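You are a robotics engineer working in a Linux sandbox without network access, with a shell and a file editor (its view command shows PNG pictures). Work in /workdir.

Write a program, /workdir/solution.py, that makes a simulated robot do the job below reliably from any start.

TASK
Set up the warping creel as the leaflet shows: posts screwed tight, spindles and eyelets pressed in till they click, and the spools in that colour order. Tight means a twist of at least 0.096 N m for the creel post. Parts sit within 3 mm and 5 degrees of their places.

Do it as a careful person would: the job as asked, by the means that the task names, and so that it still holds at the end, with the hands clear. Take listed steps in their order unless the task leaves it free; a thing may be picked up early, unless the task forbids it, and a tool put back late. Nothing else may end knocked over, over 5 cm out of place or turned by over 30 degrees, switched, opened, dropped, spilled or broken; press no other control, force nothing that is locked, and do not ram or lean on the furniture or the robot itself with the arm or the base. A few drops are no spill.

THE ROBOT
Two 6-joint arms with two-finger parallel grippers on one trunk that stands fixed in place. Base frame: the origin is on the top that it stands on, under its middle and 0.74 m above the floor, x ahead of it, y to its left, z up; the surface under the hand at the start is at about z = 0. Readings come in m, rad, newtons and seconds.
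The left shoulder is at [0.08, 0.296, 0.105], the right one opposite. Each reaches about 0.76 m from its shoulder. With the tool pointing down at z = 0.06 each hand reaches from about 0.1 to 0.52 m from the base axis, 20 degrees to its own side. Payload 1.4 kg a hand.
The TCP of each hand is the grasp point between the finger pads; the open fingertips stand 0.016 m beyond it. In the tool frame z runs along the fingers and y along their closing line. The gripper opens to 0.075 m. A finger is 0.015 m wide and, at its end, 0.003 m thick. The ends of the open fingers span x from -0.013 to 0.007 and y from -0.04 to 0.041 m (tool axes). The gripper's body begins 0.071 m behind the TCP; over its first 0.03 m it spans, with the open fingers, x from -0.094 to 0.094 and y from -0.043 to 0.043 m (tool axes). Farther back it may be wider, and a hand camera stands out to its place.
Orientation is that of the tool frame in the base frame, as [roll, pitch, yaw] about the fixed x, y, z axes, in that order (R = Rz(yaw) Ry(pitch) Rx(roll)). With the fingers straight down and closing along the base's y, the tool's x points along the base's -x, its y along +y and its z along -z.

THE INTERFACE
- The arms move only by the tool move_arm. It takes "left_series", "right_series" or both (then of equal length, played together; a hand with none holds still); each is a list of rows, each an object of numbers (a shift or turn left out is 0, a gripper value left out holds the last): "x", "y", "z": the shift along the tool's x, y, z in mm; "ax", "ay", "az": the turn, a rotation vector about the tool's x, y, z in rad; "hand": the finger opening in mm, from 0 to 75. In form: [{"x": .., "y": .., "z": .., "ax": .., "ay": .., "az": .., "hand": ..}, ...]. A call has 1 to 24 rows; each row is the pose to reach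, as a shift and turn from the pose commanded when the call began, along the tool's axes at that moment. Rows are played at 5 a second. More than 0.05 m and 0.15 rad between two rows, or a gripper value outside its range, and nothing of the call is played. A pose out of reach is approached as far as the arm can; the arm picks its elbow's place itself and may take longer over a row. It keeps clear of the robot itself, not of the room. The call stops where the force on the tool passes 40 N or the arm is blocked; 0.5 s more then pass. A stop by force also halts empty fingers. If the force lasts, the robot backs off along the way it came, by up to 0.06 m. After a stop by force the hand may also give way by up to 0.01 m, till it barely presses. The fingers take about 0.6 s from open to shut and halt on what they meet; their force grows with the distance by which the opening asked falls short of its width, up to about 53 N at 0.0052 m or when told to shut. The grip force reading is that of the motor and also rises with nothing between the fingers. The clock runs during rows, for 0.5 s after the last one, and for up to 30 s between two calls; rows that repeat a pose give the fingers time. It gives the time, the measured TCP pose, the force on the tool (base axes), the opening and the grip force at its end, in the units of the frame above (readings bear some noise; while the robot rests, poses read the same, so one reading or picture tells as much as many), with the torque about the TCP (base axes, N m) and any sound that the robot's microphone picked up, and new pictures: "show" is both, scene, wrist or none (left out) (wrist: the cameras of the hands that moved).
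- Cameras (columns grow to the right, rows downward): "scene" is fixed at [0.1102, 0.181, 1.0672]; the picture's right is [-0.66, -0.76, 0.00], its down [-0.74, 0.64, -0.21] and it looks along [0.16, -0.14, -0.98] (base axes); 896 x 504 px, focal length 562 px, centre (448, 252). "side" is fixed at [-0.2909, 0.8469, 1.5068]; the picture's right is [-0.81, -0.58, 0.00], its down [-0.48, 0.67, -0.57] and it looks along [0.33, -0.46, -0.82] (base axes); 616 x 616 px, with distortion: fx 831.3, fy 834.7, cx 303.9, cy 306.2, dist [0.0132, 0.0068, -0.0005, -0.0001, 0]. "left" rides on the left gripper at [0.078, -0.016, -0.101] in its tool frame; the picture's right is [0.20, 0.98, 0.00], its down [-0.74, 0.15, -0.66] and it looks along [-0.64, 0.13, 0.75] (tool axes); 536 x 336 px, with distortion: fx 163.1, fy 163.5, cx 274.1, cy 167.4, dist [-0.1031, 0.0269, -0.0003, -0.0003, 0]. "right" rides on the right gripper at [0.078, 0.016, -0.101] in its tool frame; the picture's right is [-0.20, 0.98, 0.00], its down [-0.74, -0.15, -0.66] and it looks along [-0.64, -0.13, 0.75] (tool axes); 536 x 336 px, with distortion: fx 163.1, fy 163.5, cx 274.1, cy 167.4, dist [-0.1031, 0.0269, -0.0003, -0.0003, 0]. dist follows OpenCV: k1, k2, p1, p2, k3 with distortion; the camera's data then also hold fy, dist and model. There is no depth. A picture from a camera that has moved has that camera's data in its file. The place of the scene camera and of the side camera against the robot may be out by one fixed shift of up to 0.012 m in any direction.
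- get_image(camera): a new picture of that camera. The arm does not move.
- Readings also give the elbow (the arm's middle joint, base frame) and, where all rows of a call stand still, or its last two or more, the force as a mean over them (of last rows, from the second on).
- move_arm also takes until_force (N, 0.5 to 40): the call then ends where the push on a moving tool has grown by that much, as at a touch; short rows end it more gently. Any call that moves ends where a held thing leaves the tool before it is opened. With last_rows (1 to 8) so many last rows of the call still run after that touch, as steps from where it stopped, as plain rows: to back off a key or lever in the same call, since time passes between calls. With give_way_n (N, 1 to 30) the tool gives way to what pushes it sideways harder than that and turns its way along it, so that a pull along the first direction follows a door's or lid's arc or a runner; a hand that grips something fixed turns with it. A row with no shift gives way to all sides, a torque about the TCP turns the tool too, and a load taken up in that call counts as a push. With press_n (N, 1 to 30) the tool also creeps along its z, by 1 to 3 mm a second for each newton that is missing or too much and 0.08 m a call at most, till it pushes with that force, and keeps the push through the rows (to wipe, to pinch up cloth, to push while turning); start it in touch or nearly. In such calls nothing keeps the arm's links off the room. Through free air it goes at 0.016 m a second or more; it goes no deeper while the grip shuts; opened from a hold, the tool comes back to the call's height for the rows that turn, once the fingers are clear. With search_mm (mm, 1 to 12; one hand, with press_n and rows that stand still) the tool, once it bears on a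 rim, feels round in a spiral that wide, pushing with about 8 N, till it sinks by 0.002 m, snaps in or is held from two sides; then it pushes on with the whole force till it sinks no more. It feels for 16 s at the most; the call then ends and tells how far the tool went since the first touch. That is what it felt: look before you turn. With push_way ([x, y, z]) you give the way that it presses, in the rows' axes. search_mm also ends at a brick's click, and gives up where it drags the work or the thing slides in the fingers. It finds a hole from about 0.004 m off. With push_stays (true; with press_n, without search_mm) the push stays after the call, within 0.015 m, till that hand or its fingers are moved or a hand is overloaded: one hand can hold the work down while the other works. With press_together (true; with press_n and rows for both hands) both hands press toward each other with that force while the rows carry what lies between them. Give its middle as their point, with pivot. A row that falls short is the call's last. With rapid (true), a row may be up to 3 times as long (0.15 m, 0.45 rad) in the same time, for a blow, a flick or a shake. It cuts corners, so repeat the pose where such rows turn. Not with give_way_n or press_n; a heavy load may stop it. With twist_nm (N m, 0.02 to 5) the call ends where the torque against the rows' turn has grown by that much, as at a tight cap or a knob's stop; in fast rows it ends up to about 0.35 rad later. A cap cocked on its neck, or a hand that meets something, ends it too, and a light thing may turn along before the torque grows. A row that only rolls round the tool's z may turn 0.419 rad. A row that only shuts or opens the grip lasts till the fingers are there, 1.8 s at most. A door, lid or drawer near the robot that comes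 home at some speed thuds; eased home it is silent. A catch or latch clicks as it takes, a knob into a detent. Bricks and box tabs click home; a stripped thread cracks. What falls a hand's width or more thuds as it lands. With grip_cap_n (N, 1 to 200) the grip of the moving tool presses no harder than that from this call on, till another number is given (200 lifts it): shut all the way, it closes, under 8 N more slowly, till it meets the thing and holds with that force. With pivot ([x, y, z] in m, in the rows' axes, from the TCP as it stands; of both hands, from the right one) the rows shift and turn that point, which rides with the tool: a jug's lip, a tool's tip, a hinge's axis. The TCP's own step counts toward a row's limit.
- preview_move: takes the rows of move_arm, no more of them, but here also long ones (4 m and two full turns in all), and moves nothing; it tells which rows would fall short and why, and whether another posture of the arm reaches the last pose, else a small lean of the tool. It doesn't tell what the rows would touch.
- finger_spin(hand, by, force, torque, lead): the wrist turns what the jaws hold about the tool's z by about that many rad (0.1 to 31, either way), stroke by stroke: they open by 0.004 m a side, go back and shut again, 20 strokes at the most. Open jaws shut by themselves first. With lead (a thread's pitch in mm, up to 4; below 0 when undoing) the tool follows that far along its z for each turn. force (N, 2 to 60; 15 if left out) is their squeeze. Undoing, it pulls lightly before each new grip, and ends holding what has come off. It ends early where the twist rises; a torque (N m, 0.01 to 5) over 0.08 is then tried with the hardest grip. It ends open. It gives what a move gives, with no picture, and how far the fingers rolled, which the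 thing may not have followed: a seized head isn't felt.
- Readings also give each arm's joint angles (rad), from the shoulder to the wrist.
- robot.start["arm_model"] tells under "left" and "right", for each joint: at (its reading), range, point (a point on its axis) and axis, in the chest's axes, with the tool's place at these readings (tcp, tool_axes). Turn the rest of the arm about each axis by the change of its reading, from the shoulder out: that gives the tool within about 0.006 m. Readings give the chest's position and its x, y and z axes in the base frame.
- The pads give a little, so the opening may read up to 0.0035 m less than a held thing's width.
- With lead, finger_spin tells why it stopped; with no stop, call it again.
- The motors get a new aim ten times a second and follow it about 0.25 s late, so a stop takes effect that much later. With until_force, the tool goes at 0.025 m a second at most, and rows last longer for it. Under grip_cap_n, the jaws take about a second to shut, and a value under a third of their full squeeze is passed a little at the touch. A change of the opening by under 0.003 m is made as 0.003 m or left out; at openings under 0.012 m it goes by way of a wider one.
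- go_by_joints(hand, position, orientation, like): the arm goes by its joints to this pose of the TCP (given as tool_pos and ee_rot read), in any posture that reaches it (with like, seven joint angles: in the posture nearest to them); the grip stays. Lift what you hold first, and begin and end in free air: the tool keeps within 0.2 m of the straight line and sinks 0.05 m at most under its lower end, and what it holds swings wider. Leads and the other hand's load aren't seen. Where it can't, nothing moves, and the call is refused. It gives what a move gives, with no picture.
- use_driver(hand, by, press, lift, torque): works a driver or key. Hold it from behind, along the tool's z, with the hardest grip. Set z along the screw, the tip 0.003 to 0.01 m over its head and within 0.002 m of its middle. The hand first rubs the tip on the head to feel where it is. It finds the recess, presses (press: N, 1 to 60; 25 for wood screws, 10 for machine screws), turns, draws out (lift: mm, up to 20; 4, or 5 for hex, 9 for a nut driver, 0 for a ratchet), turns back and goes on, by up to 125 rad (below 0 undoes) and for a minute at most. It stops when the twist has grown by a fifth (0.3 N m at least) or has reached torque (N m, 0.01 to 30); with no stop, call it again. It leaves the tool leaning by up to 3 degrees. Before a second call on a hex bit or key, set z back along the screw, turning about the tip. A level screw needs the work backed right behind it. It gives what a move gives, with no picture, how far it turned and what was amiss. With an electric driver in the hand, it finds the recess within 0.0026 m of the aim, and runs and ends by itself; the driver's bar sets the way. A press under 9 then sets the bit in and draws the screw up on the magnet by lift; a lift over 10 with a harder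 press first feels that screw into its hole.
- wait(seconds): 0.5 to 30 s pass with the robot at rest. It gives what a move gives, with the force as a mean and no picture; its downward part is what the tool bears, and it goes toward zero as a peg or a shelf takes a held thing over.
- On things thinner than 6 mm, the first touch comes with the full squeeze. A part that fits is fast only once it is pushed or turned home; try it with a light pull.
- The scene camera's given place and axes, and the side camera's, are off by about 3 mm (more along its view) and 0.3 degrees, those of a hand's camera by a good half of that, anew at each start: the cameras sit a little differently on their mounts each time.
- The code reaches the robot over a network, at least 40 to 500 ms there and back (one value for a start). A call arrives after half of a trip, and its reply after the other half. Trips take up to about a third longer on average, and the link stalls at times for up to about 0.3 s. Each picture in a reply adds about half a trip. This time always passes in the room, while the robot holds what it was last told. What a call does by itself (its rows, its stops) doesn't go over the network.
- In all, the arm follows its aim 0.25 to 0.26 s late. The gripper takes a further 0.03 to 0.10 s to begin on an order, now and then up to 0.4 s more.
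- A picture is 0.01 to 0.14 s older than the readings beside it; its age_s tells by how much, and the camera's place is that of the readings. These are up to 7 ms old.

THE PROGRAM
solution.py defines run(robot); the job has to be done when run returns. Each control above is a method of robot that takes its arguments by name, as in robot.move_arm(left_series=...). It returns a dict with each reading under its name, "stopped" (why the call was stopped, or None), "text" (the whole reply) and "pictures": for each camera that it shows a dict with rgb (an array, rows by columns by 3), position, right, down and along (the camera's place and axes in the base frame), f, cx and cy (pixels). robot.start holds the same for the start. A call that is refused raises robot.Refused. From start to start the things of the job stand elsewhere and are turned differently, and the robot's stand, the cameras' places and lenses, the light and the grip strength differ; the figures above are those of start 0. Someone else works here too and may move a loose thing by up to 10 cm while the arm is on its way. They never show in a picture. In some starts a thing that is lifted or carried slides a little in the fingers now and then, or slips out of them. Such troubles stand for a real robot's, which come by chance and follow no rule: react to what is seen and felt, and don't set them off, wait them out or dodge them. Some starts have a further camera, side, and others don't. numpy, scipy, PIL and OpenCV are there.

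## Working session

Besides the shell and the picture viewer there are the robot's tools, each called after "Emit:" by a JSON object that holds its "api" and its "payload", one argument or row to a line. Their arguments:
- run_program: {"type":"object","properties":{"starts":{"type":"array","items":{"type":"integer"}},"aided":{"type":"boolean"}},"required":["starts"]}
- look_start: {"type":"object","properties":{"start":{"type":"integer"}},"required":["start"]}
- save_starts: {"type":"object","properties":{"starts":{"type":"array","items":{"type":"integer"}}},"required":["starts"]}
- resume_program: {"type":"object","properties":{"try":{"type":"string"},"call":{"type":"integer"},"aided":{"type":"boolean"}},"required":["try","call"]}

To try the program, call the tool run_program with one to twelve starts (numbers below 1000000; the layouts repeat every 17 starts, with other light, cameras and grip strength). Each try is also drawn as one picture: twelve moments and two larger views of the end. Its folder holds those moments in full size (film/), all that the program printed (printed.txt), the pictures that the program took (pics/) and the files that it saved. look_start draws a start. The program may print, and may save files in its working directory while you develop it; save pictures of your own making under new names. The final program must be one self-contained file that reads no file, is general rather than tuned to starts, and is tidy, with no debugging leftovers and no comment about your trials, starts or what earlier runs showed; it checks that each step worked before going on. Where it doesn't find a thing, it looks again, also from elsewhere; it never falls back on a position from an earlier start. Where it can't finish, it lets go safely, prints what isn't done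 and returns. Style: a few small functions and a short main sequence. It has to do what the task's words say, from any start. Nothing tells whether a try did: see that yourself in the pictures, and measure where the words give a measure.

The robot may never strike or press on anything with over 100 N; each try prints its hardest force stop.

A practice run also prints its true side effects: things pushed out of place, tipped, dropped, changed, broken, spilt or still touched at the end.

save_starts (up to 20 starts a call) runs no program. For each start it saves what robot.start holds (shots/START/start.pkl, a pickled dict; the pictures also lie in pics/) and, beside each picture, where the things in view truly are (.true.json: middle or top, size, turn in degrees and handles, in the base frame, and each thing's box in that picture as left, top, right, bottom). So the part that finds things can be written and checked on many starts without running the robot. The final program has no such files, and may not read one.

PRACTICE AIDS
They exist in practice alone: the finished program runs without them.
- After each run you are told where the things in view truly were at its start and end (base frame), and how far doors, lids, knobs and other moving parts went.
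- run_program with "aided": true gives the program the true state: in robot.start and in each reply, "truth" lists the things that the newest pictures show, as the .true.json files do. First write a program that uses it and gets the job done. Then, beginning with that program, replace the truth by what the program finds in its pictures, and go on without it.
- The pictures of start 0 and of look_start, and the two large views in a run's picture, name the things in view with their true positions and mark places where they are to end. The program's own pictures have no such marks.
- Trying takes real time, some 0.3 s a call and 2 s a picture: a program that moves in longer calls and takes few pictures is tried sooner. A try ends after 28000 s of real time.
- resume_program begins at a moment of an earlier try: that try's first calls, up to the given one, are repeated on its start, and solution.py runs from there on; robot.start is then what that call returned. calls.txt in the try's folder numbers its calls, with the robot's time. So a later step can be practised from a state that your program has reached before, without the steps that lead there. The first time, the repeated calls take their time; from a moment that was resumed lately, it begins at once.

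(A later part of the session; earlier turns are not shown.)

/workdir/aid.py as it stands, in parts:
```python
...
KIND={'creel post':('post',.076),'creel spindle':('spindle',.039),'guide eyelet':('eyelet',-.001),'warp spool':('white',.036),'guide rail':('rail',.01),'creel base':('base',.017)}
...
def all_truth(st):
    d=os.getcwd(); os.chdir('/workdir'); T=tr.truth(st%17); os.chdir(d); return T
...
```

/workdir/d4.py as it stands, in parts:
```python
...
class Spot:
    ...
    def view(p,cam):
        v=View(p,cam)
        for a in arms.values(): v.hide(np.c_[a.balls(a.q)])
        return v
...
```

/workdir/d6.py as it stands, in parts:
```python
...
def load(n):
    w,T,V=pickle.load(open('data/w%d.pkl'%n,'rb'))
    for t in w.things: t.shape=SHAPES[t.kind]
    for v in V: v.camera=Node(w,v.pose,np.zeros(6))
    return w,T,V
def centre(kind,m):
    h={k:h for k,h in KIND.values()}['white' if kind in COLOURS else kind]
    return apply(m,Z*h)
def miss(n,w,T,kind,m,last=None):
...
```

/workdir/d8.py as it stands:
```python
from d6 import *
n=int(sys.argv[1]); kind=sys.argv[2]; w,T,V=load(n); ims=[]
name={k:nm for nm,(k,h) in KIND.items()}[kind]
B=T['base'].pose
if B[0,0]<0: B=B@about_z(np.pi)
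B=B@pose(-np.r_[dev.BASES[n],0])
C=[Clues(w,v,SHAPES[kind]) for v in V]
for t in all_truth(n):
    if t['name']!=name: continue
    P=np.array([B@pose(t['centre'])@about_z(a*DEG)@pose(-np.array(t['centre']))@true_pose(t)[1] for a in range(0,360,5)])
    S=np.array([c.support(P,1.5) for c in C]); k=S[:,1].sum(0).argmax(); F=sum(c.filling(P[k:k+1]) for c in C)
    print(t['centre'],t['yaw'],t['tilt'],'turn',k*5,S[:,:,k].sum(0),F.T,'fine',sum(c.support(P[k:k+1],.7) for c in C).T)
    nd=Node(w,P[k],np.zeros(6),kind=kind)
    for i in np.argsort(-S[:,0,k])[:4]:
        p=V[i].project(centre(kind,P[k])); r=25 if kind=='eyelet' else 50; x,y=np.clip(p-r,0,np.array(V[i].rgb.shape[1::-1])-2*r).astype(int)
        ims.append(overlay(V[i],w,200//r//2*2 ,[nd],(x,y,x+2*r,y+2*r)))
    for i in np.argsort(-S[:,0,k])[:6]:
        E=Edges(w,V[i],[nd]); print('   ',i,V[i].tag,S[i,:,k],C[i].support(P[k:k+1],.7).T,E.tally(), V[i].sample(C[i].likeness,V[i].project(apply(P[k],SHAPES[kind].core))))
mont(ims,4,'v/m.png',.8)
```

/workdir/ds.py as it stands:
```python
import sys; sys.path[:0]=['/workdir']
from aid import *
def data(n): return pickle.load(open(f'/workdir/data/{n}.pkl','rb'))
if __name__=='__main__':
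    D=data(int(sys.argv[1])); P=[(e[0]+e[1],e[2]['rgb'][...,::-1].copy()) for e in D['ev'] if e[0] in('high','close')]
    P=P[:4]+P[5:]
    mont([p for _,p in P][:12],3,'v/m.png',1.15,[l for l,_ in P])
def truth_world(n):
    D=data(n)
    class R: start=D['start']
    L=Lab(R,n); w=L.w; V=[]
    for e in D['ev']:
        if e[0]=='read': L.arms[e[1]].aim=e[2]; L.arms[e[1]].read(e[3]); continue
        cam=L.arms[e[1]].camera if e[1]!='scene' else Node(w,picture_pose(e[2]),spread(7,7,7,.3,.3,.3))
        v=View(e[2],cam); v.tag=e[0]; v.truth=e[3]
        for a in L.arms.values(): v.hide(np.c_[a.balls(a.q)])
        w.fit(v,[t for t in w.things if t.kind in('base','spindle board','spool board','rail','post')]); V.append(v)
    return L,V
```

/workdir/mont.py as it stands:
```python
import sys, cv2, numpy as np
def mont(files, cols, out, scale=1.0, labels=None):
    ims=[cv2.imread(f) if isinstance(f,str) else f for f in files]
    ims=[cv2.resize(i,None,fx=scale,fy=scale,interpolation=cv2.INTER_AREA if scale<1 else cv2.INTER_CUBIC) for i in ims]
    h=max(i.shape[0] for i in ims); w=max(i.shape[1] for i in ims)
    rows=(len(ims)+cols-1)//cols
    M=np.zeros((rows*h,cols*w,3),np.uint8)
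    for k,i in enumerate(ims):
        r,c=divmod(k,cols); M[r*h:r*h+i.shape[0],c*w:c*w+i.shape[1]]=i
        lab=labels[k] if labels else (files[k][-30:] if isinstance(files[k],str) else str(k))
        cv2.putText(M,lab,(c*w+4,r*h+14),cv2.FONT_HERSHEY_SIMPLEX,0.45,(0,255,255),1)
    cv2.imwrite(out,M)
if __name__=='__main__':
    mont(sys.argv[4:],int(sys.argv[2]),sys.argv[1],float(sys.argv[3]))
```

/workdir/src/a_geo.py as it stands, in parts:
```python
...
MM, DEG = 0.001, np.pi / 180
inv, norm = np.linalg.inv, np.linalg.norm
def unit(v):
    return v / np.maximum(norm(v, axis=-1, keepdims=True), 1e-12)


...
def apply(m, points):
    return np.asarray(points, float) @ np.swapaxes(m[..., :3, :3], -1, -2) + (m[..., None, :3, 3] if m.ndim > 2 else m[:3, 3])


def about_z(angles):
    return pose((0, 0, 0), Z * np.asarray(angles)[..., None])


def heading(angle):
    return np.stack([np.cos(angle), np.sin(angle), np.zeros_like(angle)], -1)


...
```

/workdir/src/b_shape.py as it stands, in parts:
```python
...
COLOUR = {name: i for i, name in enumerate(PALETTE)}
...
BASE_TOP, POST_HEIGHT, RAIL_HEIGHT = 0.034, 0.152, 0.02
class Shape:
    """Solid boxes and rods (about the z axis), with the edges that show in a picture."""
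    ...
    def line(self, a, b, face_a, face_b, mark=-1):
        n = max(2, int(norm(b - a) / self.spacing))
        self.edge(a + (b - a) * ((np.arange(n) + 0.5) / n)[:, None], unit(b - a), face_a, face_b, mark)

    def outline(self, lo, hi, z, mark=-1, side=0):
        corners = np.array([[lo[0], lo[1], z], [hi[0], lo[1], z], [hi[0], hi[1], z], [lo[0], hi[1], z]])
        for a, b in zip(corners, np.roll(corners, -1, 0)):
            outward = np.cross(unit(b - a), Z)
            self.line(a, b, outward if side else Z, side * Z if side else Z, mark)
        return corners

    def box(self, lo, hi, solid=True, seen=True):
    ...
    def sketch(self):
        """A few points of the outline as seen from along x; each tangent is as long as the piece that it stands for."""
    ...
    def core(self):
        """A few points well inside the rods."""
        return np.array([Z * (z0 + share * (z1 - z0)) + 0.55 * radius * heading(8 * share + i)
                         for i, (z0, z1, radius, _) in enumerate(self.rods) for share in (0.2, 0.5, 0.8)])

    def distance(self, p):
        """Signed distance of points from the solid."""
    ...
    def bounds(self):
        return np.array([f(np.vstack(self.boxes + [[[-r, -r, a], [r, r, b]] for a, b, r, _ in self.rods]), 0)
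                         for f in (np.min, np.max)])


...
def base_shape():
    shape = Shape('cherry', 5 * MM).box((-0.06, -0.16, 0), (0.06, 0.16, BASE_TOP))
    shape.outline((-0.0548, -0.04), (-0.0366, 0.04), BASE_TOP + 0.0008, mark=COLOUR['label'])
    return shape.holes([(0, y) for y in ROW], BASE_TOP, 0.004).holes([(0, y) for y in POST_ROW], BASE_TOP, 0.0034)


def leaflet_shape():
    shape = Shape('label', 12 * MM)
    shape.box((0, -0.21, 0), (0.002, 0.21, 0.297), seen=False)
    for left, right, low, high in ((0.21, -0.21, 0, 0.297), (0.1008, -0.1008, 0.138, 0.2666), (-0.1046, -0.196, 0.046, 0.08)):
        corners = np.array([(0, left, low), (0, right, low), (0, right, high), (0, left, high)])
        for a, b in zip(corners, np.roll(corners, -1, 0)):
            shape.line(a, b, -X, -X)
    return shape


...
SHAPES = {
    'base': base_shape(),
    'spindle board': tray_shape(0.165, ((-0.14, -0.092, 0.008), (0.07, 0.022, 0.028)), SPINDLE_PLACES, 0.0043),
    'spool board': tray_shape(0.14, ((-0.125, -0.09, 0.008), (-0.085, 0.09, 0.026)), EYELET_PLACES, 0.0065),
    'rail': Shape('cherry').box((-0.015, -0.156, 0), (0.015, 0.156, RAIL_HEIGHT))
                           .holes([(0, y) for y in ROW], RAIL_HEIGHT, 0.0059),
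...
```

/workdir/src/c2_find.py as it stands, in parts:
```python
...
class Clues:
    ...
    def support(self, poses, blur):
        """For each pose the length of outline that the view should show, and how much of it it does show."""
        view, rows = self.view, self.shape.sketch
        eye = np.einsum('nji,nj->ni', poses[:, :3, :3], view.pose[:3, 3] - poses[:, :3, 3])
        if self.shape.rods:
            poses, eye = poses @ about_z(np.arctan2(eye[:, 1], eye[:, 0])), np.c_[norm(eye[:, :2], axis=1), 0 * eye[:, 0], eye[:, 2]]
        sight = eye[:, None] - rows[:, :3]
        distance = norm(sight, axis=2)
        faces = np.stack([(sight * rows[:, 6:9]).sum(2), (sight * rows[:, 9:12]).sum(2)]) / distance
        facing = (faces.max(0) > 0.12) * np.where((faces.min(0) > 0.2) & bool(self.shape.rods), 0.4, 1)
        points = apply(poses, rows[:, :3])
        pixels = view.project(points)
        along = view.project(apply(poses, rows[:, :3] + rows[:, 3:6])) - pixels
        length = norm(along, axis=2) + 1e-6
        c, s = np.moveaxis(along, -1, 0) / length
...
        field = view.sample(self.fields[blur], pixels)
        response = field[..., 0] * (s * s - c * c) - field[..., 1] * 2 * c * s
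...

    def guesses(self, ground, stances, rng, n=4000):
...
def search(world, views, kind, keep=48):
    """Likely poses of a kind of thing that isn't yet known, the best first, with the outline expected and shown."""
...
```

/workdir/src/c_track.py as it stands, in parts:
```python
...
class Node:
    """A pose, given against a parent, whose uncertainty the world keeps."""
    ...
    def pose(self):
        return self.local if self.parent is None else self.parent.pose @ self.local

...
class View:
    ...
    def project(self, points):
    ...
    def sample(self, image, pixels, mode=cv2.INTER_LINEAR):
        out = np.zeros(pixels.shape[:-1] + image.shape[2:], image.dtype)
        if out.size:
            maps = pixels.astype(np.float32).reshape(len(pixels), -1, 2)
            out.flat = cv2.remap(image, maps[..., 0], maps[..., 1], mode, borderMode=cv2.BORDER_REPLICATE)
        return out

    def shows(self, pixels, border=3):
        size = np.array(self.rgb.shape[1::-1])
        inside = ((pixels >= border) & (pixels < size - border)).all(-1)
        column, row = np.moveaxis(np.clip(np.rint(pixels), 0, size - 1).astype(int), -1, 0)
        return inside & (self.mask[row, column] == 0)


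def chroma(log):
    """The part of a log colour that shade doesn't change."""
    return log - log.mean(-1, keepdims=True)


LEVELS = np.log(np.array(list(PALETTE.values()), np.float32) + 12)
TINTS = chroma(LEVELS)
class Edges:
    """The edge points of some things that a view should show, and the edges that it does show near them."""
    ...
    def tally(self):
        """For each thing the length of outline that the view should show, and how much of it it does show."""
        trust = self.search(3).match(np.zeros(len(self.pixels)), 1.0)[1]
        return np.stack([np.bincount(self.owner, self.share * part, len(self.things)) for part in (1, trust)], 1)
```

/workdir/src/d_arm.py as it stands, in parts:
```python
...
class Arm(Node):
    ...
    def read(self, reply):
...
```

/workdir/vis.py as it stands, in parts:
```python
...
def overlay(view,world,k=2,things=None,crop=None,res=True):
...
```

```bash
cd /workdir && python3 - <<'E'
p='src/c2_find.py'; s=open(p).read()
s=s.replace('''        return np.stack([weight.sum(1), (weight * np.maximum(response, -0.3)).sum(1)])
''','''        if self.shape.rods:
            out = unit(view.project(apply(poses, rows[:, :3] + MM * (rows[:, 6:9] + rows[:, 9:12]))) - pixels) * (1 + blur)
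            step = view.sample(self.likeness, pixels - out) - view.sample(self.likeness, pixels + out)
            response = np.maximum(response, np.minimum(1.3 * step, 1) - 0.1)
        return np.stack([weight.sum(1), (weight * response).sum(1)])
''')
open(p,'w').write(s)
E
export OMP_NUM_THREADS=1; python3 d8.py 1 eyelet | grep -v '^  '; (python3 d6.py 0 1 2 > v/a.txt & python3 d6.py 4 5 6 > v/b.txt; wait; cat v/a.txt v/b.txt | grep -v -e leaflet -e rail -e blue -e yellow -e red)
```

```text
[0.215, -0.042, 0.018] 70.0 90 turn 265 [87.43 45.38] [[43.   42.58]] fine [[87.43 39.95]]
[0.182, -0.087, 0.025] -90.0 0 turn 25 [46.19 24.81] [[26.   24.92]] fine [[46.19 24.05]]
[0.218, -0.082, 0.018] -156.0 90 turn 265 [92.18 44.23] [[38.   37.39]] fine [[92.18 38.55]]
[0.177, -0.011, 0.02] -34.0 76 turn 270 [82.05 47.21] [[41. 41.]] fine [[82.05 38.05]]
layout 0 15
   post [111 0.65 0mm 0d t0] [108 0.59 1mm 0d t0] |[48 0.46 946mm 82d t0] 6.7s
   white [127 0.62 1mm 0d t0] |[76 0.37 165mm 82d t0] 5.8s
   spindle [199 0.73 1mm 4d t95] [153 0.64 3mm 15d t96] [149 0.68 3mm 15d t96] [63 0.47 1mm 22d t95] |[60 0.37 170mm 9d t96] 6.7s
   eyelet [88 0.63 1mm 31d t74] [70 0.62 1mm 87d t90] [43 0.45 3mm 86d t90] [40 0.49 225mm 90d t90] 6.1s
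layout 1 15
   post [107 0.60 0mm 0d t0] [107 0.58 2mm 0d t0] |[48 0.32 953mm 90d t0] 5.7s
   white [88 0.60 0mm 0d t0] |[58 0.41 221mm 84d t0] 5.6s
   spindle [140 0.71 4mm 20d t86] [121 0.70 3mm 13d t96] [104 0.66 3mm 5d t95] [59 0.41 3mm 27d t95] |[66 0.32 62mm 41d t95] 6.4s
   eyelet [54 0.38 214mm 31d t76] [54 0.37 237mm 39d t76] [40 0.48 1mm 61d t76] [39 0.48 194mm 76d t76] |[40 0.45 4mm 90d t90] 6.3s
layout 2 15
   post [96 0.73 0mm 0d t0] [98 0.65 1mm 0d t0] |[57 0.38 437mm 89d t0] 6.5s
   white [101 0.50 0mm 0d t0] |[71 0.46 107mm 83d t0] 5.4s
   spindle [159 0.69 2mm 26d t84] [120 0.67 2mm 28d t95] [114 0.64 3mm 17d t86] [100 0.72 2mm 3d t95] |[90 0.49 25mm 27d t95] 6.4s
   eyelet [71 0.46 3mm 87d t90] [55 0.59 1mm 84d t90] [40 0.43 233mm 90d t90] [31 0.47 178mm 90d t90] |[42 0.31 219mm 1d t90] 6.1s
layout 4 15
   post [121 0.69 1mm 0d t0] [108 0.65 0mm 0d t0] |[65 0.36 77mm 90d t0] 6.3s
   white [127 0.62 0mm 0d t0] |[69 0.38 133mm 83d t0] 5.7s
   spindle [85 0.67 1mm 17d t86] [68 0.53 1mm 0d t0] [61 0.51 356mm 56d t93] [60 0.38 638mm 46d t93] |[48 0.40 605mm 49d t93] 6.9s
   eyelet [55 0.58 1mm 3d t90] [48 0.48 1mm 1d t90] [42 0.49 280mm 12d t90] [36 0.50 337mm 90d t90] |[41 0.41 323mm 13d t90] 6.3s
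layout 5 15
   post [99 0.62 0mm 0d t0] [93 0.53 2mm 0d t0] |[64 0.29 55mm 82d t0] 5.8s
   white [69 0.56 0mm 0d t0] |[45 0.40 115mm 87d t0] 5.7s
   spindle [112 0.71 1mm 28d t95] [107 0.69 2mm 12d t86] [84 0.67 4mm 6d t85] [74 0.53 1mm 27d t95] |[65 0.44 64mm 31d t86] 6.5s
   eyelet [76 0.71 1mm 90d t90] [73 0.63 1mm 89d t90] [65 0.52 2mm 90d t90] [56 0.48 2mm 89d t90] |[43 0.50 161mm 13d t90] 6.3s
layout 6 15
   post [92 0.58 0mm 0d t0] [94 0.49 1mm 0d t0] |[37 0.39 447mm 64d t0] 6.4s
   white [76 0.46 137mm 86d t0] |[65 0.44 110mm 83d t0] 5.4s
   spindle [88 0.64 1mm 12d t95] [86 0.48 3mm 8d t86] [67 0.60 3mm 6d t86] [67 0.49 163mm 40d t95] |[68 0.46 181mm 58d t86] 6.3s
   eyelet [56 0.61 1mm 80d t90] [42 0.43 2mm 89d t90] [29 0.41 195mm 31d t90] 5.8s
```

```bash
cd /workdir && cat > d10.py <<'E'
from d6 import *
for n in map(int,sys.argv[1:]):
    w,T,V=load(n); print('layout',n,len(V))
    for kind,cnt in(('leaflet',1),('rail',1),('post',2),*[(c,1) for c in ('blue','red','yellow','white')],('spindle',4),('eyelet',4)):
        out=[]; t0=time.time()
        P,S=search(w,V,kind); t1=time.time(); nd=Node(w,P[0],np.zeros(6),kind=kind); TT=[]
        for m in P[:16]:
            nd.local=m; TT.append(sum(Edges(w,v,[nd]).tally()[0] for v in V))
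        w.nodes.remove(nd); TT=np.array(TT); k=0
        for i in np.argsort(-(TT@[-.2,1])):
            m,s=P[i],S[i]
            if kind!='leaflet' and any(t.kind==kind and norm(centre(kind,t.pose)-centre(kind,m))<(.015 if kind=='eyelet' else .025) for t in w.things): continue
            k+=1
            e='%.0fmm t%.0f'%miss(n,w,T,kind,m)[::2] if kind!='leaflet' else ''
            out.append('%s[%d: %.0f %.2f; %.0f %.2f %s]'%('' if k<=cnt else '|',i,s[1],s[1]/(s[0]+1e-9),TT[i,1],TT[i,1]/(TT[i,0]+1e-9),e))
            if k>cnt: break
            Node(w,m,np.zeros(6),kind=kind)
        if kind in('white','spindle','eyelet'): print('  ',kind,' '.join(out),'%.1fs %.1fs'%(t1-t0,time.time()-t1),flush=True)
E
export OMP_NUM_THREADS=1; (python3 d10.py 0 1 2 > v/a.txt & python3 d10.py 4 5 6 > v/b.txt; wait; cat v/a.txt v/b.txt)
```

```text
layout 0 15
   white [0: 129 0.63; 114 0.47 1mm t0] |[7: 39 0.50; 20 0.37 409mm t0] 6.1s 0.4s
   spindle [0: 197 0.71; 126 0.40 2mm t95] [1: 153 0.64; 92 0.36 4mm t96] [7: 64 0.47; 47 0.41 1mm t95] [2: 147 0.67; 68 0.28 3mm t96] |[13: 57 0.34; 30 0.21 139mm t96] 6.6s 0.5s
   eyelet [2: 70 0.62; 47 0.44 1mm t90] [0: 93 0.60; 46 0.33 2mm t74] [9: 43 0.44; 36 0.39 1mm t90] [10: 47 0.39; 26 0.23 222mm t90] |[12: 39 0.44; 18 0.24 168mm t90] 5.7s 0.5s
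layout 1 15
   white [0: 86 0.59; 91 0.54 0mm t0] |[1: 61 0.43; 34 0.24 223mm t0] 5.6s 0.4s
   spindle [0: 138 0.68; 75 0.41 4mm t86] [2: 105 0.66; 71 0.43 2mm t95] [1: 120 0.70; 72 0.42 3mm t96] [7: 58 0.45; 44 0.43 2mm t95] |[12: 54 0.35; 35 0.28 418mm t95] 5.8s 0.5s
   eyelet [9: 40 0.43; 45 0.45 1mm t90] [8: 38 0.47; 32 0.40 1mm t90] [10: 39 0.44; 30 0.34 5mm t76] [1: 45 0.45; 29 0.33 226mm t76] |[0: 55 0.37; 37 0.25 238mm t76] 5.5s 0.5s
layout 2 15
   white [0: 102 0.51; 121 0.57 0mm t0] |[9: 35 0.37; 27 0.32 230mm t0] 6.0s 0.4s
   spindle [0: 158 0.70; 135 0.51 1mm t84] [2: 115 0.65; 67 0.41 2mm t86] [3: 98 0.72; 60 0.40 2mm t95] [1: 121 0.68; 64 0.36 2mm t95] |[8: 83 0.50; 46 0.26 30mm t86] 6.5s 0.5s
   eyelet [0: 71 0.46; 55 0.37 3mm t90] [1: 57 0.60; 31 0.34 1mm t90] [10: 47 0.36; 34 0.26 230mm t90] [12: 31 0.47; 19 0.33 178mm t90] 5.8s 0.6s
layout 4 15
   white [0: 128 0.62; 114 0.50 0mm t0] |[7: 47 0.42; 22 0.28 344mm t0] 6.1s 0.4s
   spindle [0: 86 0.68; 61 0.48 1mm t86] [2: 68 0.53; 46 0.43 1mm t0] [7: 41 0.46; 32 0.42 241mm t93] [11: 42 0.37; 32 0.33 8mm t97] |[5: 48 0.42; 35 0.31 608mm t93] 6.5s 0.5s
   eyelet [0: 57 0.55; 38 0.35 2mm t90] [4: 42 0.44; 28 0.31 334mm t90] [11: 38 0.43; 27 0.30 305mm t90] [10: 39 0.42; 26 0.29 279mm t90] |[3: 44 0.47; 25 0.29 3mm t90] 5.7s 0.5s
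layout 5 15
   white [0: 68 0.57; 66 0.56 1mm t0] |[2: 44 0.43; 22 0.26 118mm t0] 5.5s 0.4s
   spindle [0: 112 0.70; 71 0.42 1mm t95] [1: 108 0.69; 61 0.43 1mm t86] [4: 76 0.54; 46 0.49 1mm t95] [3: 84 0.68; 48 0.42 4mm t85] |[9: 61 0.47; 36 0.34 107mm t86] 5.8s 0.5s
   eyelet [1: 73 0.63; 50 0.47 1mm t90] [3: 62 0.53; 50 0.45 1mm t90] [0: 77 0.72; 48 0.45 1mm t90] [4: 58 0.48; 38 0.32 2mm t90] |[12: 41 0.52; 26 0.32 158mm t90] 5.5s 0.5s
layout 6 15
   white [4: 47 0.43; 64 0.52 1mm t0] |[0: 73 0.47; 30 0.27 135mm t0] 6.3s 0.5s
   spindle [1: 88 0.49; 59 0.37 2mm t86] [2: 69 0.61; 39 0.39 3mm t86] [0: 89 0.61; 47 0.31 2mm t95] [7: 60 0.48; 26 0.29 159mm t86] |[6: 63 0.46; 27 0.28 159mm t95] 6.7s 0.5s
   eyelet [0: 59 0.65; 48 0.53 0mm t90] [2: 43 0.46; 40 0.45 2mm t90] [9: 29 0.40; 20 0.29 195mm t90] 5.9s 0.6s
```

```bash
cd /workdir && cat > d11.py <<'E'
from d6 import *
ims=[];lab=[]
for n in map(int,sys.argv[2:]):
    w,T,V=load(n)
    for kind,cnt in(('leaflet',1),('rail',1),('post',2),*[(c,1) for c in ('blue','red','yellow','white')],('spindle',4),('eyelet',4)):
        if kind in('spindle','eyelet') and kind!=sys.argv[1]: continue
        P,S=search(w,V,kind); nd=Node(w,P[0],np.zeros(6),kind=kind); TT=[]
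        for m in P[:16]:
            nd.local=m; TT.append([Edges(w,v,[nd]).tally()[0] for v in V])
        w.nodes.remove(nd); TV=np.array(TT); TT=TV.sum(1); k=0
        for i in np.argsort(-(TT@[-.2,1])):
            m,s=P[i],S[i]
            if kind!='leaflet' and any(t.kind==kind and norm(centre(kind,t.pose)-centre(kind,m))<(.015 if kind=='eyelet' else .025) for t in w.things): continue
            k+=1
            nd=Node(w,m,np.zeros(6),kind=kind)
            if kind==sys.argv[1] and miss(n,w,T,kind,m)[0]>6:
                j=TV[i,:,1].argmax(); p=V[j].project(centre(kind,m)); r=50; x,y=np.clip(p-r,0,np.array(V[j].rgb.shape[1::-1])-2*r).astype(int)
                ims.append(overlay(V[j],w,2,[nd],(x,y,x+2*r,y+2*r))); lab.append('%d v%d %.0f %.2f'%(n,j,TT[i,1],TT[i,1]/TT[i,0]))
            if k>=cnt+2*(kind==sys.argv[1]): break
mont(ims,7,'v/m_%s.png'%sys.argv[1],1,lab)
E
export OMP_NUM_THREADS=1; python3 d11.py spindle 0 2 4 5 6 & python3 d11.py eyelet 0 1 2 4 6; wait; python3 mont.py v/m.png 1 1 v/m_spindle.png v/m_eyelet.png
```

```text
(no output)
```

View /workdir/v/m.png

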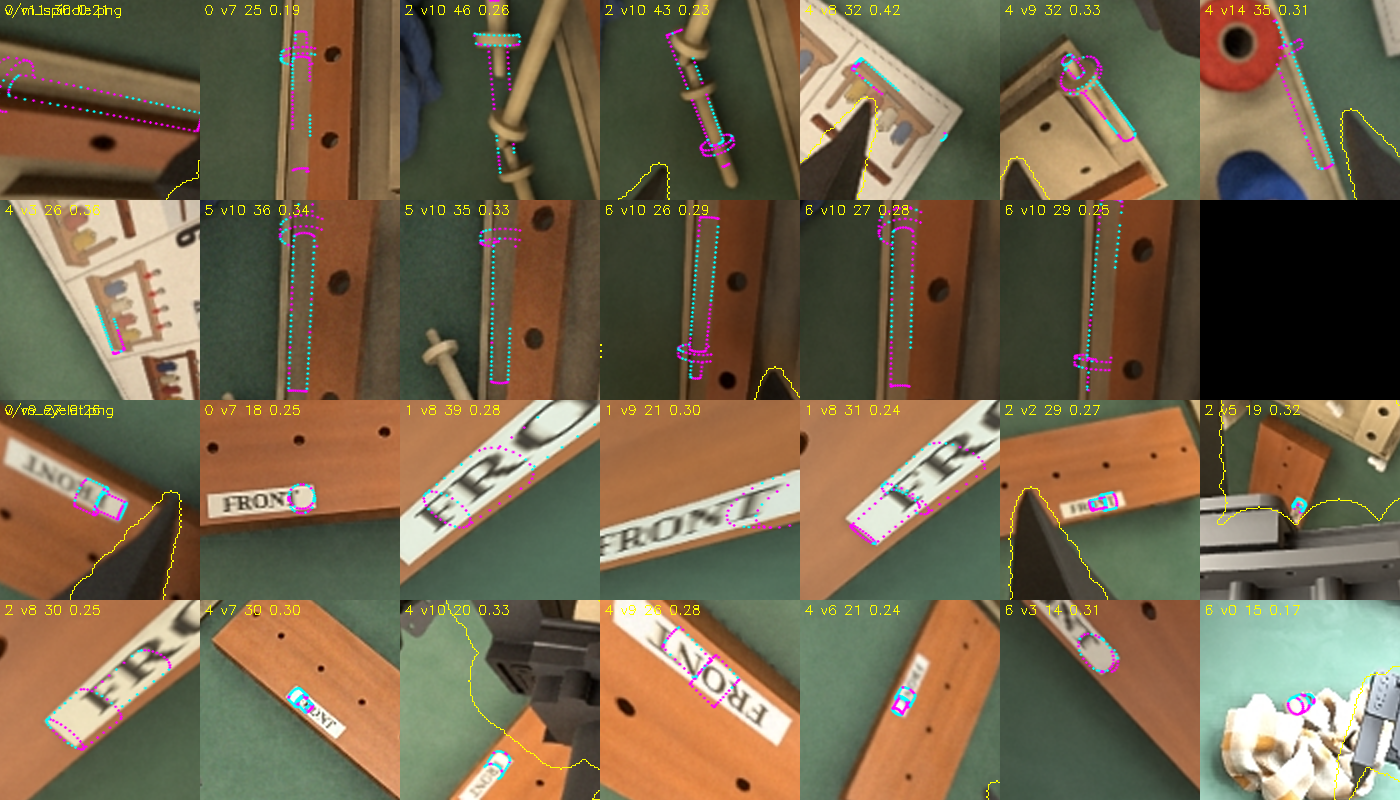

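```bash
cd /workdir && cat > src/c2_find.py <<'E'
from c_track import *

# ---------------------------------------------------------------- finding things in pictures

COLOURS = ('blue', 'red', 'yellow', 'white')
UPRIGHT, LYING, UPSIDE_DOWN = (0, 0), (90 * DEG, 7 * DEG), (180 * DEG, 0)
# The tilts (with their spread) at which a kind of thing may be met.
STANCES = {'leaflet': [(30 * DEG, 0.3 * DEG)], 'post': [UPRIGHT, UPRIGHT, LYING], 'spindle': [LYING, LYING, LYING, UPRIGHT],
           'eyelet': [LYING, LYING, LYING, UPRIGHT, UPSIDE_DOWN], **dict.fromkeys(COLOURS, [UPRIGHT, UPRIGHT, LYING])}
FIELD = np.array([[-0.05, -0.65], [0.68, 1.0]])
RIVALS = TINTS[[COLOUR[name] for name in ('table', 'cherry', 'birch', 'china', 'blue', 'red', 'yellow')]]


def in_field(points):
    return ((points[..., :2] > FIELD[0]) & (points[..., :2] < FIELD[1])).all(-1)


def green(tint):
    return tint[..., 1] > np.maximum(tint[..., 0], tint[..., 2]) + 0.03


class Ground:
    """The height of the table and of the flat things on it."""

    def __init__(self, world):
        self.heights = np.zeros(np.ceil((FIELD[1] - FIELD[0]) / MM).astype(int)[::-1], np.float32)
        tops = [apply(thing.pose, [(lo[0], lo[1], hi[2]), (hi[0], lo[1], hi[2]), hi, (lo[0], hi[1], hi[2])])
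                for thing in world.seen if thing.pose[2, 2] > 0.99 and thing.pose[2, 3] < 0.05 for lo, hi in thing.shape.boxes]
        for top in sorted(tops, key=lambda top: top[0, 2]):
            cv2.fillConvexPoly(self.heights, np.rint((top[:, :2] - FIELD[0]) / MM).astype(np.int32), float(top[:, 2].mean()))

    def at(self, points):
        cell = np.clip((points[..., :2] - FIELD[0]) / MM, 0, np.array(self.heights.shape[::-1]) - 1).astype(int)
        return self.heights[cell[..., 1], cell[..., 0]]

    def rest(self, shape, places):
        """Poses of a shape let down at places (x, y, yaw, tilt); an upright peg is taken to stand in a hole."""
        m = pose(places[:, :3] * [1, 1, 0], Z * places[:, 2:3]) @ pose((0, 0, 0), Y * places[:, 3:4])
        if shape.rods:
            z, radius = np.array([(z, r) for z0, z1, r, _ in shape.rods for z in np.linspace(z0, z1, 5)]).T
            axis = apply(m, z[:, None] * Z)
            m[:, 2, 3] = (self.at(axis) + radius * np.abs(np.sin(places[:, 3:4])) - axis[..., 2]).max(1)
        m[:, 2, 3] = np.where(np.cos(places[:, 3]) > 0.8, self.at(places), m[:, 2, 3])
        return m


class Clues:
    """The edges of a view that the known things don't account for, next to pixels of a shape's colour."""

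    def __init__(self, world, view, shape):
        self.view, self.shape, size = view, shape, view.mask.shape[::-1]
        grid = np.stack(np.meshgrid(*(np.arange(1.5, n, 4) for n in size)), -1)
        rays = view.rays(grid)
        depth, colour = world.cast(view.pose[:3, 3], rays)
        depth = np.minimum(depth, 9)
        self.depth, within, paper = (cv2.resize(a.reshape(grid.shape[:2]).astype(np.float32), size) for a in
                                     (depth, in_field(view.pose[:3, 3] + rays * depth[:, None]), colour == COLOUR['label']))
        self.known = view.mask | (paper > 0.1)
        self.explain(world, world.seen)
        smooth = cv2.GaussianBlur(view.log, (0, 0), 0.8)
        tint, light = chroma(smooth), smooth.mean(2) - LEVELS[shape.colour].mean()
        bare = cv2.erode((green(tint) & (within > 0.5) & (view.mask == 0)).astype(np.uint8), np.ones((9, 9)))
        self.table = np.zeros_like(view.mask)
        if bare.any():
            cast = np.median(smooth[bare > 0], 0) - LEVELS[COLOUR['table']]
            tint, light = tint - chroma(cast), light - cast.mean()
            cv2.fillConvexPoly(self.table, cv2.convexHull(cv2.findNonZero(bare)), 1)
        self.table = cv2.dilate(self.table, np.ones((25, 25))) * (within > 0.5)
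        own, *others = (np.square(tint - each) @ np.ones(3, np.float32) for each in (TINTS[shape.colour], *RIVALS))
        vivid = float(norm(TINTS[shape.colour]))
        self.likeness = np.exp(-0.5 * (own / (0.13 + 0.3 * vivid) ** 2 + np.maximum(own - np.min(others, 0), 0) / 0.2 ** 2
                                       + np.minimum(light + 0.45, 0) ** 2 / (0.15 + 0.8 * vivid) ** 2)) * (paper < 0.1)
        dx, dy = (cv2.Scharr(view.log, -1, *order) / 32 for order in ((1, 0), (0, 1)))
        field = np.stack([(dx * dx - dy * dy).sum(2), 2 * (dx * dy).sum(2)], -1) / ((dx * dx + dy * dy).sum(2) + 0.07 ** 2)[..., None]
        field *= (cv2.dilate(self.likeness, np.ones((5, 5))) * (self.known == 0))[..., None]
        self.field, self.blur = field, None

    def explain(self, world, things):
        """Rule out the edges of these things as clues."""
        if things:
            edges = Edges(world, self.view, things)
            for pixel, normal, length in zip(edges.pixels, edges.normal, edges.length):
                ends = np.rint(pixel + np.outer([-0.6, 0.6], normal[::-1] * [1, -1]) * length).astype(int)
                cv2.line(self.known, tuple(ends[0]), tuple(ends[1]), 1, 2)

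    def blurred(self, blur):
        if blur != self.blur:
            self.blur, self.soft = blur, np.clip(cv2.GaussianBlur(self.field, (0, 0), blur) * (0.75 + 0.6 * blur), -1, 1)
        return self.soft

    def sees(self, points, pixels):
        behind = norm(points - self.view.pose[:3, 3], axis=-1) - self.view.sample(self.depth, pixels)
        return self.view.shows(pixels) & (behind < 0.008)

    def filling(self, poses):
        """For each pose how many points of the core the view should show, and how many have the right colour."""
        points = apply(poses, self.shape.core)
        pixels = self.view.project(points)
        shown = self.sees(points, pixels)
        return np.stack([shown.sum(1), (shown * np.minimum(2 * self.view.sample(self.likeness, pixels), 1)).sum(1)])

    def support(self, poses, blur):
        """For each pose the length of outline that the view should show, and how much of it it does show."""
        view, rows, out = self.view, self.shape.sketch, np.zeros((2, len(poses)))
        inside = view.shows(view.project(apply(poses, rows[::9, :3]))).any(1)
        poses = poses[inside]
        eye = np.einsum('nji,nj->ni', poses[:, :3, :3], view.pose[:3, 3] - poses[:, :3, 3])
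        if self.shape.rods:
            poses, eye = poses @ about_z(np.arctan2(eye[:, 1], eye[:, 0])), np.c_[norm(eye[:, :2], axis=1), 0 * eye[:, 0], eye[:, 2]]
        sight = eye[:, None] - rows[:, :3]
        faces = np.stack([(sight * rows[:, 6:9]).sum(2), (sight * rows[:, 9:12]).sum(2)]) / norm(sight, axis=2)
        facing = (faces.max(0) > 0.12) * np.where((faces.min(0) > 0.2) & bool(self.shape.rods), 0.4, 1)
        points = apply(poses, rows[:, :3])
        pixels = view.project(points)
        along = view.project(apply(poses, rows[:, :3] + rows[:, 3:6])) - pixels
        length = norm(along, axis=2) + 1e-6
        c, s = np.moveaxis(along, -1, 0) / length
        field, fresh = view.sample(self.blurred(blur), pixels), view.sample(self.known, pixels, cv2.INTER_NEAREST) == 0
        response = field[..., 0] * (s * s - c * c) - field[..., 1] * 2 * c * s
        if self.shape.rods:
            across = unit(view.project(apply(poses, rows[:, :3] + MM * (rows[:, 6:9] + rows[:, 9:12]))) - pixels) * (0.8 + blur)
            step = view.sample(self.likeness, pixels - across) - view.sample(self.likeness, pixels + across)
            response = np.maximum(response, np.minimum(1.3 * step, 1) - 0.2)
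        weight = facing * self.sees(points, pixels) * np.minimum(length, 6) / 6
        out[:, inside] = (weight * np.where(fresh, 1, 0.5)).sum(1), (weight * fresh * response).sum(1)
        return out

    def guesses(self, ground, stances, rng, n=3000):
        """Places (x, y, yaw, tilt, its spread) at which a piece of the shape's outline would lie on an edge of the view."""
        view, field = self.view, self.blurred(1.5)
        odds = (np.square(field).sum(2) * self.table).ravel().astype(float) + 1e-12
        row, column = np.unravel_index(rng.choice(len(odds), n, p=odds / odds.sum()), self.table.shape)
        pixels, angle = np.c_[column, row].astype(float), np.arctan2(*field[row, column].T[::-1]) / 2 + np.pi / 2
        rays, beside = (r / np.maximum(-r[:, 2:], 0.05) for r in (view.rays(pixels), view.rays(pixels + heading(angle)[:, :2])))
        tilt, sway = np.array(stances)[rng.integers(len(stances), size=n)].T
        tilt = tilt + sway * rng.normal(size=n)
        piece = self.shape.sketch[rng.integers(len(self.shape.sketch), size=n)]
        tangent = np.einsum('nij,nj->ni', pose((0, 0, 0), Y * tilt[:, None])[:, :3, :3], piece[:, 3:6])
        yaw = np.arctan2(*(beside - rays).T[1::-1]) - np.arctan2(*tangent.T[1::-1]) + np.pi * rng.integers(2, size=n)
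        places = np.c_[view.pose[:2, 3] + rays[:, :2] * view.pose[2, 3], yaw, tilt, sway]
        for _ in range(2):
            points = apply(ground.rest(self.shape, places), piece[:, None, :3])[:, 0]
            places[:, :2] += view.pose[:2, 3] + rays[:, :2] * (view.pose[2, 3] - points[:, 2:]) - points[:, :2]
        return places


class Search:
    """A search in some views for things of a kind that aren't yet known."""

    def __init__(self, world, views, kind, keep=48):
        self.world, self.shape, self.ground = world, SHAPES[kind], Ground(world)
        self.clues = [Clues(world, view, self.shape) for view in views]
        self.rng, (lo, hi) = np.random.default_rng(len(world.cov)), self.shape.bounds()
        self.ends, self.size = np.array([lo, hi]) * (Z if self.shape.rods else 1), norm(hi - lo)
        seeds = []
        for clue in self.clues:
            places = clue.guesses(self.ground, STANCES.get(kind, [UPRIGHT]), self.rng)
            seeds.append(self.choose(places, keep, 1.5, [clue]))
        self.places = np.vstack(seeds)
        for blur, step, share in ((3, 5, 2), (3, 3.5, 1), (1.5, 2.5, 1), (1.5, 1.5, 0.7), (0.7, 1, 0.5), (0.7, 0.5, 0.5)):
            self.places = self.choose(self.places, int(share * keep), blur)
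            for _ in range(3):
                self.improve(blur, step * MM)

    def support(self, places, blur, clues=None):
        poses = self.ground.rest(self.shape, places)
        support = sum(clue.support(poses, blur) for clue in clues or self.clues)
        if self.shape.rods:
            shown, right = sum(clue.filling(poses) for clue in self.clues)
            support[1] *= 0.3 + 0.7 * right / (shown + 1)
        return support

    def merit(self, places, *arguments):
        return np.where(in_field(places), [-0.25, 1] @ self.support(places, *arguments), -np.inf)

    def choose(self, places, n, *arguments):
        """The best places, no two of them alike."""
        marks, chosen = apply(self.ground.rest(self.shape, places), self.ends), []
        for i in np.argsort(-self.merit(places, *arguments))[:12 * n]:
            if len(chosen) < n and (norm(marks[chosen] - marks[i], axis=2).max(1) > 0.008 + 0.08 * self.size).all():
                chosen.append(i)
        return places[chosen]

    def improve(self, blur, step, n=8):
        tries, rng = np.repeat(self.places[:, None], n, 1), self.rng
        slide = heading(tries[:, 1, 2] + np.pi / 2 * rng.integers(2, size=len(tries)))[:, :2]
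        tries[:, 1, :2] += slide * rng.normal(size=(len(tries), 1)) * 0.15 * self.size
        moves = rng.normal(size=tries.shape) * step * (np.arange(n) > 1)[:, None]
        tries[..., :3] += moves[..., :3] * [1, 1, 1.5 / self.size]
        tries[..., 3] += moves[..., 3] * 200 * tries[..., 4]
        self.places = tries[np.arange(len(tries)), self.merit(tries.reshape(-1, 5), blur).reshape(-1, n).argmax(1)]

    def best(self):
        """The likeliest pose that is left, with the outline that the views should show of it and do show."""
        for clue in self.clues:
            clue.explain(self.world, [thing for thing in self.world.things if thing.shape is self.shape])
        poses, merit = self.ground.rest(self.shape, self.places), self.merit(self.places, 0.7)
        if self.shape.rods:
            for thing in self.world.seen:
                merit[(thing.shape.distance(apply(inv(thing.pose) @ poses, self.shape.core[-3:])) < -MM).any(1)] = -np.inf
        i = merit.argmax()
        return poses[i], *self.support(self.places[i:i + 1], 0.7)[:, 0] * np.isfinite(merit[i])
E
python3 - <<'E'
p='/workdir/src/b_shape.py'; s=open(p).read()
s=s.replace('''    shape.outline((-0.0548, -0.04), (-0.0366, 0.04), BASE_TOP + 0.0008, mark=COLOUR['label'])
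''','')
s=s.replace('''def leaflet_shape():''','''def label_shape():
    shape, lo, hi = Shape('label', 5 * MM), (-0.0548, -0.04, BASE_TOP), (-0.0366, 0.04, BASE_TOP + 0.0008)
    shape.box(lo, hi, seen=False).outline(lo, hi, hi[2])
    return shape


def leaflet_shape():''')
s=s.replace("    'base': base_shape(),\n","    'base': base_shape(),\n    'label': label_shape(),\n")
open(p,'w').write(s)
E
cat > d6.py <<'E'
from ds import *
import time
def load(n):
    w,T,V=pickle.load(open('data/w%d.pkl'%n,'rb'))
    for t in w.things: t.shape=SHAPES[t.kind]
    for v in V: v.camera=Node(w,v.pose,np.zeros(6))
    if T['base'].local[0,0]<0: T['base'].local=T['base'].local@about_z(np.pi)
    Node(w,np.eye(4),np.zeros(6),T['base'],'label')
    return w,T,V
def centre(kind,m):
    h={k:h for k,h in KIND.values()}['white' if kind in COLOURS else kind]
    return apply(m,Z*h)
def miss(n,w,T,kind,m,last=None):
    name={k:nm for nm,(k,h) in KIND.items()}['white' if kind in COLOURS else kind]
    b=np.r_[dev.BASES[n],0]; B=T['base'].pose
    c=apply(inv(B),centre(kind,m))+b
    TT=[t for t in all_truth(n) if t['name']==name]
    t=min(TT,key=lambda t:norm(np.array(t['centre'])-c))
    return norm(np.array(t['centre'])-c)*1000,t['tilt']-np.degrees(np.arccos(m[2,2]))
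if __name__=='__main__':
  for n in map(int,sys.argv[1:]):
    w,T,V=load(n); print('layout',n,len(V)); line=''
    for kind,cnt in(('leaflet',1),('rail',1),('post',2),*[(c,1) for c in COLOURS],('spindle',4),('eyelet',4)):
        out=[]; t0=time.time(); S=Search(w,V,kind)
        for k in range(cnt+1):
            m,a,b=S.best()
            e='%.0f'%miss(n,w,T,kind,m)[0] if kind!='leaflet' else ''
            out.append('%s[%.0f %.2f %s]'%('' if k<cnt else '|',b,b/(a+1e-9),e))
            if k<cnt and b>.3*a: Node(w,m,np.zeros(6),kind=kind)
        line+=' '+kind[:2]+''.join(out)+('\n' if kind in('post','white','spindle') else '')
    print(line,'%.1fs'%(time.time()-t0),flush=True)
E
export OMP_NUM_THREADS=1; (python3 d6.py 0 1 2 7 8 > v/a.txt & python3 d6.py 4 5 6 10 11 > v/b.txt; wait; cat v/a.txt v/b.txt)
```

```text
layout 0 15
 le[182 0.53 ]|[16 0.36 ] ra[166 0.61 1]|[0 0.00 526] po[89 0.57 0][88 0.53 0]|[42 0.41 941]
 bl[81 0.49 0]|[4 0.05 797] re[81 0.43 0]|[0 0.00 212] ye[53 0.41 1]|[0 0.00 216] wh[121 0.61 1]|[35 0.36 265]
 sp[184 0.68 1][143 0.64 2][131 0.60 3][45 0.35 3]|[32 0.36 569]
 ey[94 0.64 1][59 0.58 1][31 0.35 2][11 0.43 555]|[15 0.32 274] 4.2s
layout 1 15
 le[170 0.51 ]|[10 0.32 ] ra[144 0.55 1]|[0 0.00 526] po[92 0.54 1][85 0.51 1]|[44 0.29 952]
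 bl[53 0.47 1]|[0 0.00 193] re[68 0.44 1]|[-0 -0.00 991] ye[97 0.54 1]|[-0 -0.00 1015] wh[75 0.54 1]|[44 0.39 222]
 sp[122 0.62 5][110 0.67 2][88 0.58 2][44 0.38 2]|[41 0.31 748]
 ey[27 0.35 1][30 0.33 1][19 0.29 421][19 0.29 421]|[19 0.29 421] 4.1s
layout 2 15
 le[133 0.41 ]|[20 0.73 ] ra[140 0.57 1]|[30 0.26 1087] po[84 0.60 1][71 0.61 0]|[57 0.37 437]
 bl[95 0.52 0]|[0 0.00 0] re[110 0.48 1]|[-0 -0.00 602] ye[107 0.48 1]|[5 0.14 390] wh[84 0.46 0]|[31 0.31 183]
 sp[132 0.62 2][110 0.61 2][93 0.69 3][84 0.53 2]|[13 0.13 10]
 ey[47 0.53 1][45 0.32 2][16 0.26 272][16 0.26 272]|[16 0.26 272] 4.8s
layout 7 15
 le[181 0.57 ]|[20 0.31 ] ra[144 0.52 1]|[23 0.27 1093] po[86 0.56 1][76 0.50 2]|[35 0.42 413]
 bl[101 0.58 1]|[4 0.08 813] re[57 0.35 0]|[0 0.00 179] ye[68 0.42 0]|[-0 -0.00 494] wh[114 0.62 1]|[33 0.42 274]
 sp[105 0.55 1][87 0.63 1][58 0.43 3][61 0.36 1]|[27 0.34 783]
 ey[47 0.43 2][36 0.42 1][33 0.42 0][31 0.41 6]|[19 0.39 178] 4.9s
layout 8 15
 le[167 0.43 ]|[22 0.45 ] ra[148 0.57 1]|[0 0.00 548] po[87 0.59 1][87 0.54 1]|[6 0.24 1006]
 bl[59 0.37 2]|[-0 -0.00 983] re[64 0.36 1]|[0 0.00 1140] ye[34 0.27 1]|[34 0.27 1] wh[105 0.56 2]|[25 0.29 277]
 sp[162 0.64 1][146 0.60 1][92 0.63 2][52 0.46 1]|[32 0.40 876]
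 ey[33 0.49 2][39 0.36 4][24 0.33 4][11 0.39 243]|[10 0.38 632] 4.0s
layout 4 15
 le[216 0.54 ]|[2 0.75 ] ra[140 0.55 1]|[0 0.00 500] po[100 0.62 1][75 0.54 0]|[31 0.37 1002]
 bl[84 0.52 1]|[0 0.00 327] re[72 0.45 0]|[0 0.00 340] ye[39 0.37 0]|[0 0.00 227] wh[119 0.60 0]|[35 0.39 292]
 sp[70 0.60 1][60 0.50 1][35 0.45 4][35 0.34 890]|[31 0.35 2]
 ey[49 0.50 2][35 0.41 3][24 0.42 4][25 0.34 2]|[17 0.40 163] 4.3s
layout 5 15
 le[155 0.52 ]|[26 0.31 ] ra[159 0.60 1]|[10 0.37 1297] po[87 0.56 1][63 0.43 1]|[25 0.50 1109]
 bl[76 0.52 0]|[0 0.00 557] re[54 0.39 1]|[0 0.00 532] ye[52 0.32 1]|[0 0.00 506] wh[60 0.56 0]|[35 0.33 257]
 sp[95 0.64 1][90 0.63 1][72 0.52 1][63 0.62 2]|[31 0.29 125]
 ey[62 0.61 1][55 0.45 2][48 0.50 1][46 0.45 2]|[15 0.34 262] 4.4s
layout 6 15
 le[123 0.42 ]|[2 0.78 ] ra[170 0.63 1]|[33 0.30 1318] po[81 0.53 0][71 0.43 1]|[20 0.48 1056]
 bl[81 0.46 1]|[0 0.00 721] re[50 0.30 1]|[-0 -0.00 439] ye[68 0.35 1]|[-0 -0.00 437] wh[41 0.41 1]|[52 0.26 200]
 sp[80 0.58 1][67 0.43 3][50 0.55 5][42 0.31 3]|[31 0.28 126]
 ey[36 0.48 1][32 0.34 3][17 0.27 217][17 0.27 217]|[17 0.27 217] 4.6s
layout 10 15
 le[175 0.56 ]|[7 0.43 ] ra[157 0.63 1]|[56 0.28 1091] po[46 0.54 0][49 0.44 1]|[55 0.37 954]
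 bl[79 0.50 0]|[0 0.00 344] re[71 0.45 1]|[0 0.00 451] ye[115 0.69 1]|[0 0.00 462] wh[102 0.60 0]|[44 0.37 237]
 sp[102 0.75 2][85 0.50 2][74 0.56 3][72 0.58 2]|[25 0.35 556]
 ey[42 0.48 1][39 0.38 1][27 0.34 4][29 0.33 221]|[17 0.35 3] 4.5s
layout 11 15
 le[186 0.55 ]|[4 0.47 ] ra[165 0.65 0]|[39 0.29 1092] po[71 0.55 1][68 0.56 0]|[36 0.36 984]
 bl[78 0.57 2]|[0 0.00 372] re[72 0.41 1]|[0 0.00 366] ye[113 0.56 1]|[2 0.15 369] wh[117 0.61 1]|[25 0.33 183]
 sp[126 0.59 1][108 0.69 1][80 0.48 1][65 0.47 2]|[28 0.33 713]
 ey[55 0.44 1][50 0.46 2][47 0.41 1][32 0.39 7]|[16 0.36 321] 4.3s/workdir/d6.py:19: RuntimeWarning: invalid value encountered in arccos
  return norm(np.array(t['centre'])-c)*1000,t['tilt']-np.degrees(np.arccos(m[2,2]))
/workdir/d6.py:19: RuntimeWarning: invalid value encountered in arccos
  return norm(np.array(t['centre'])-c)*1000,t['tilt']-np.degrees(np.arccos(m[2,2]))
```

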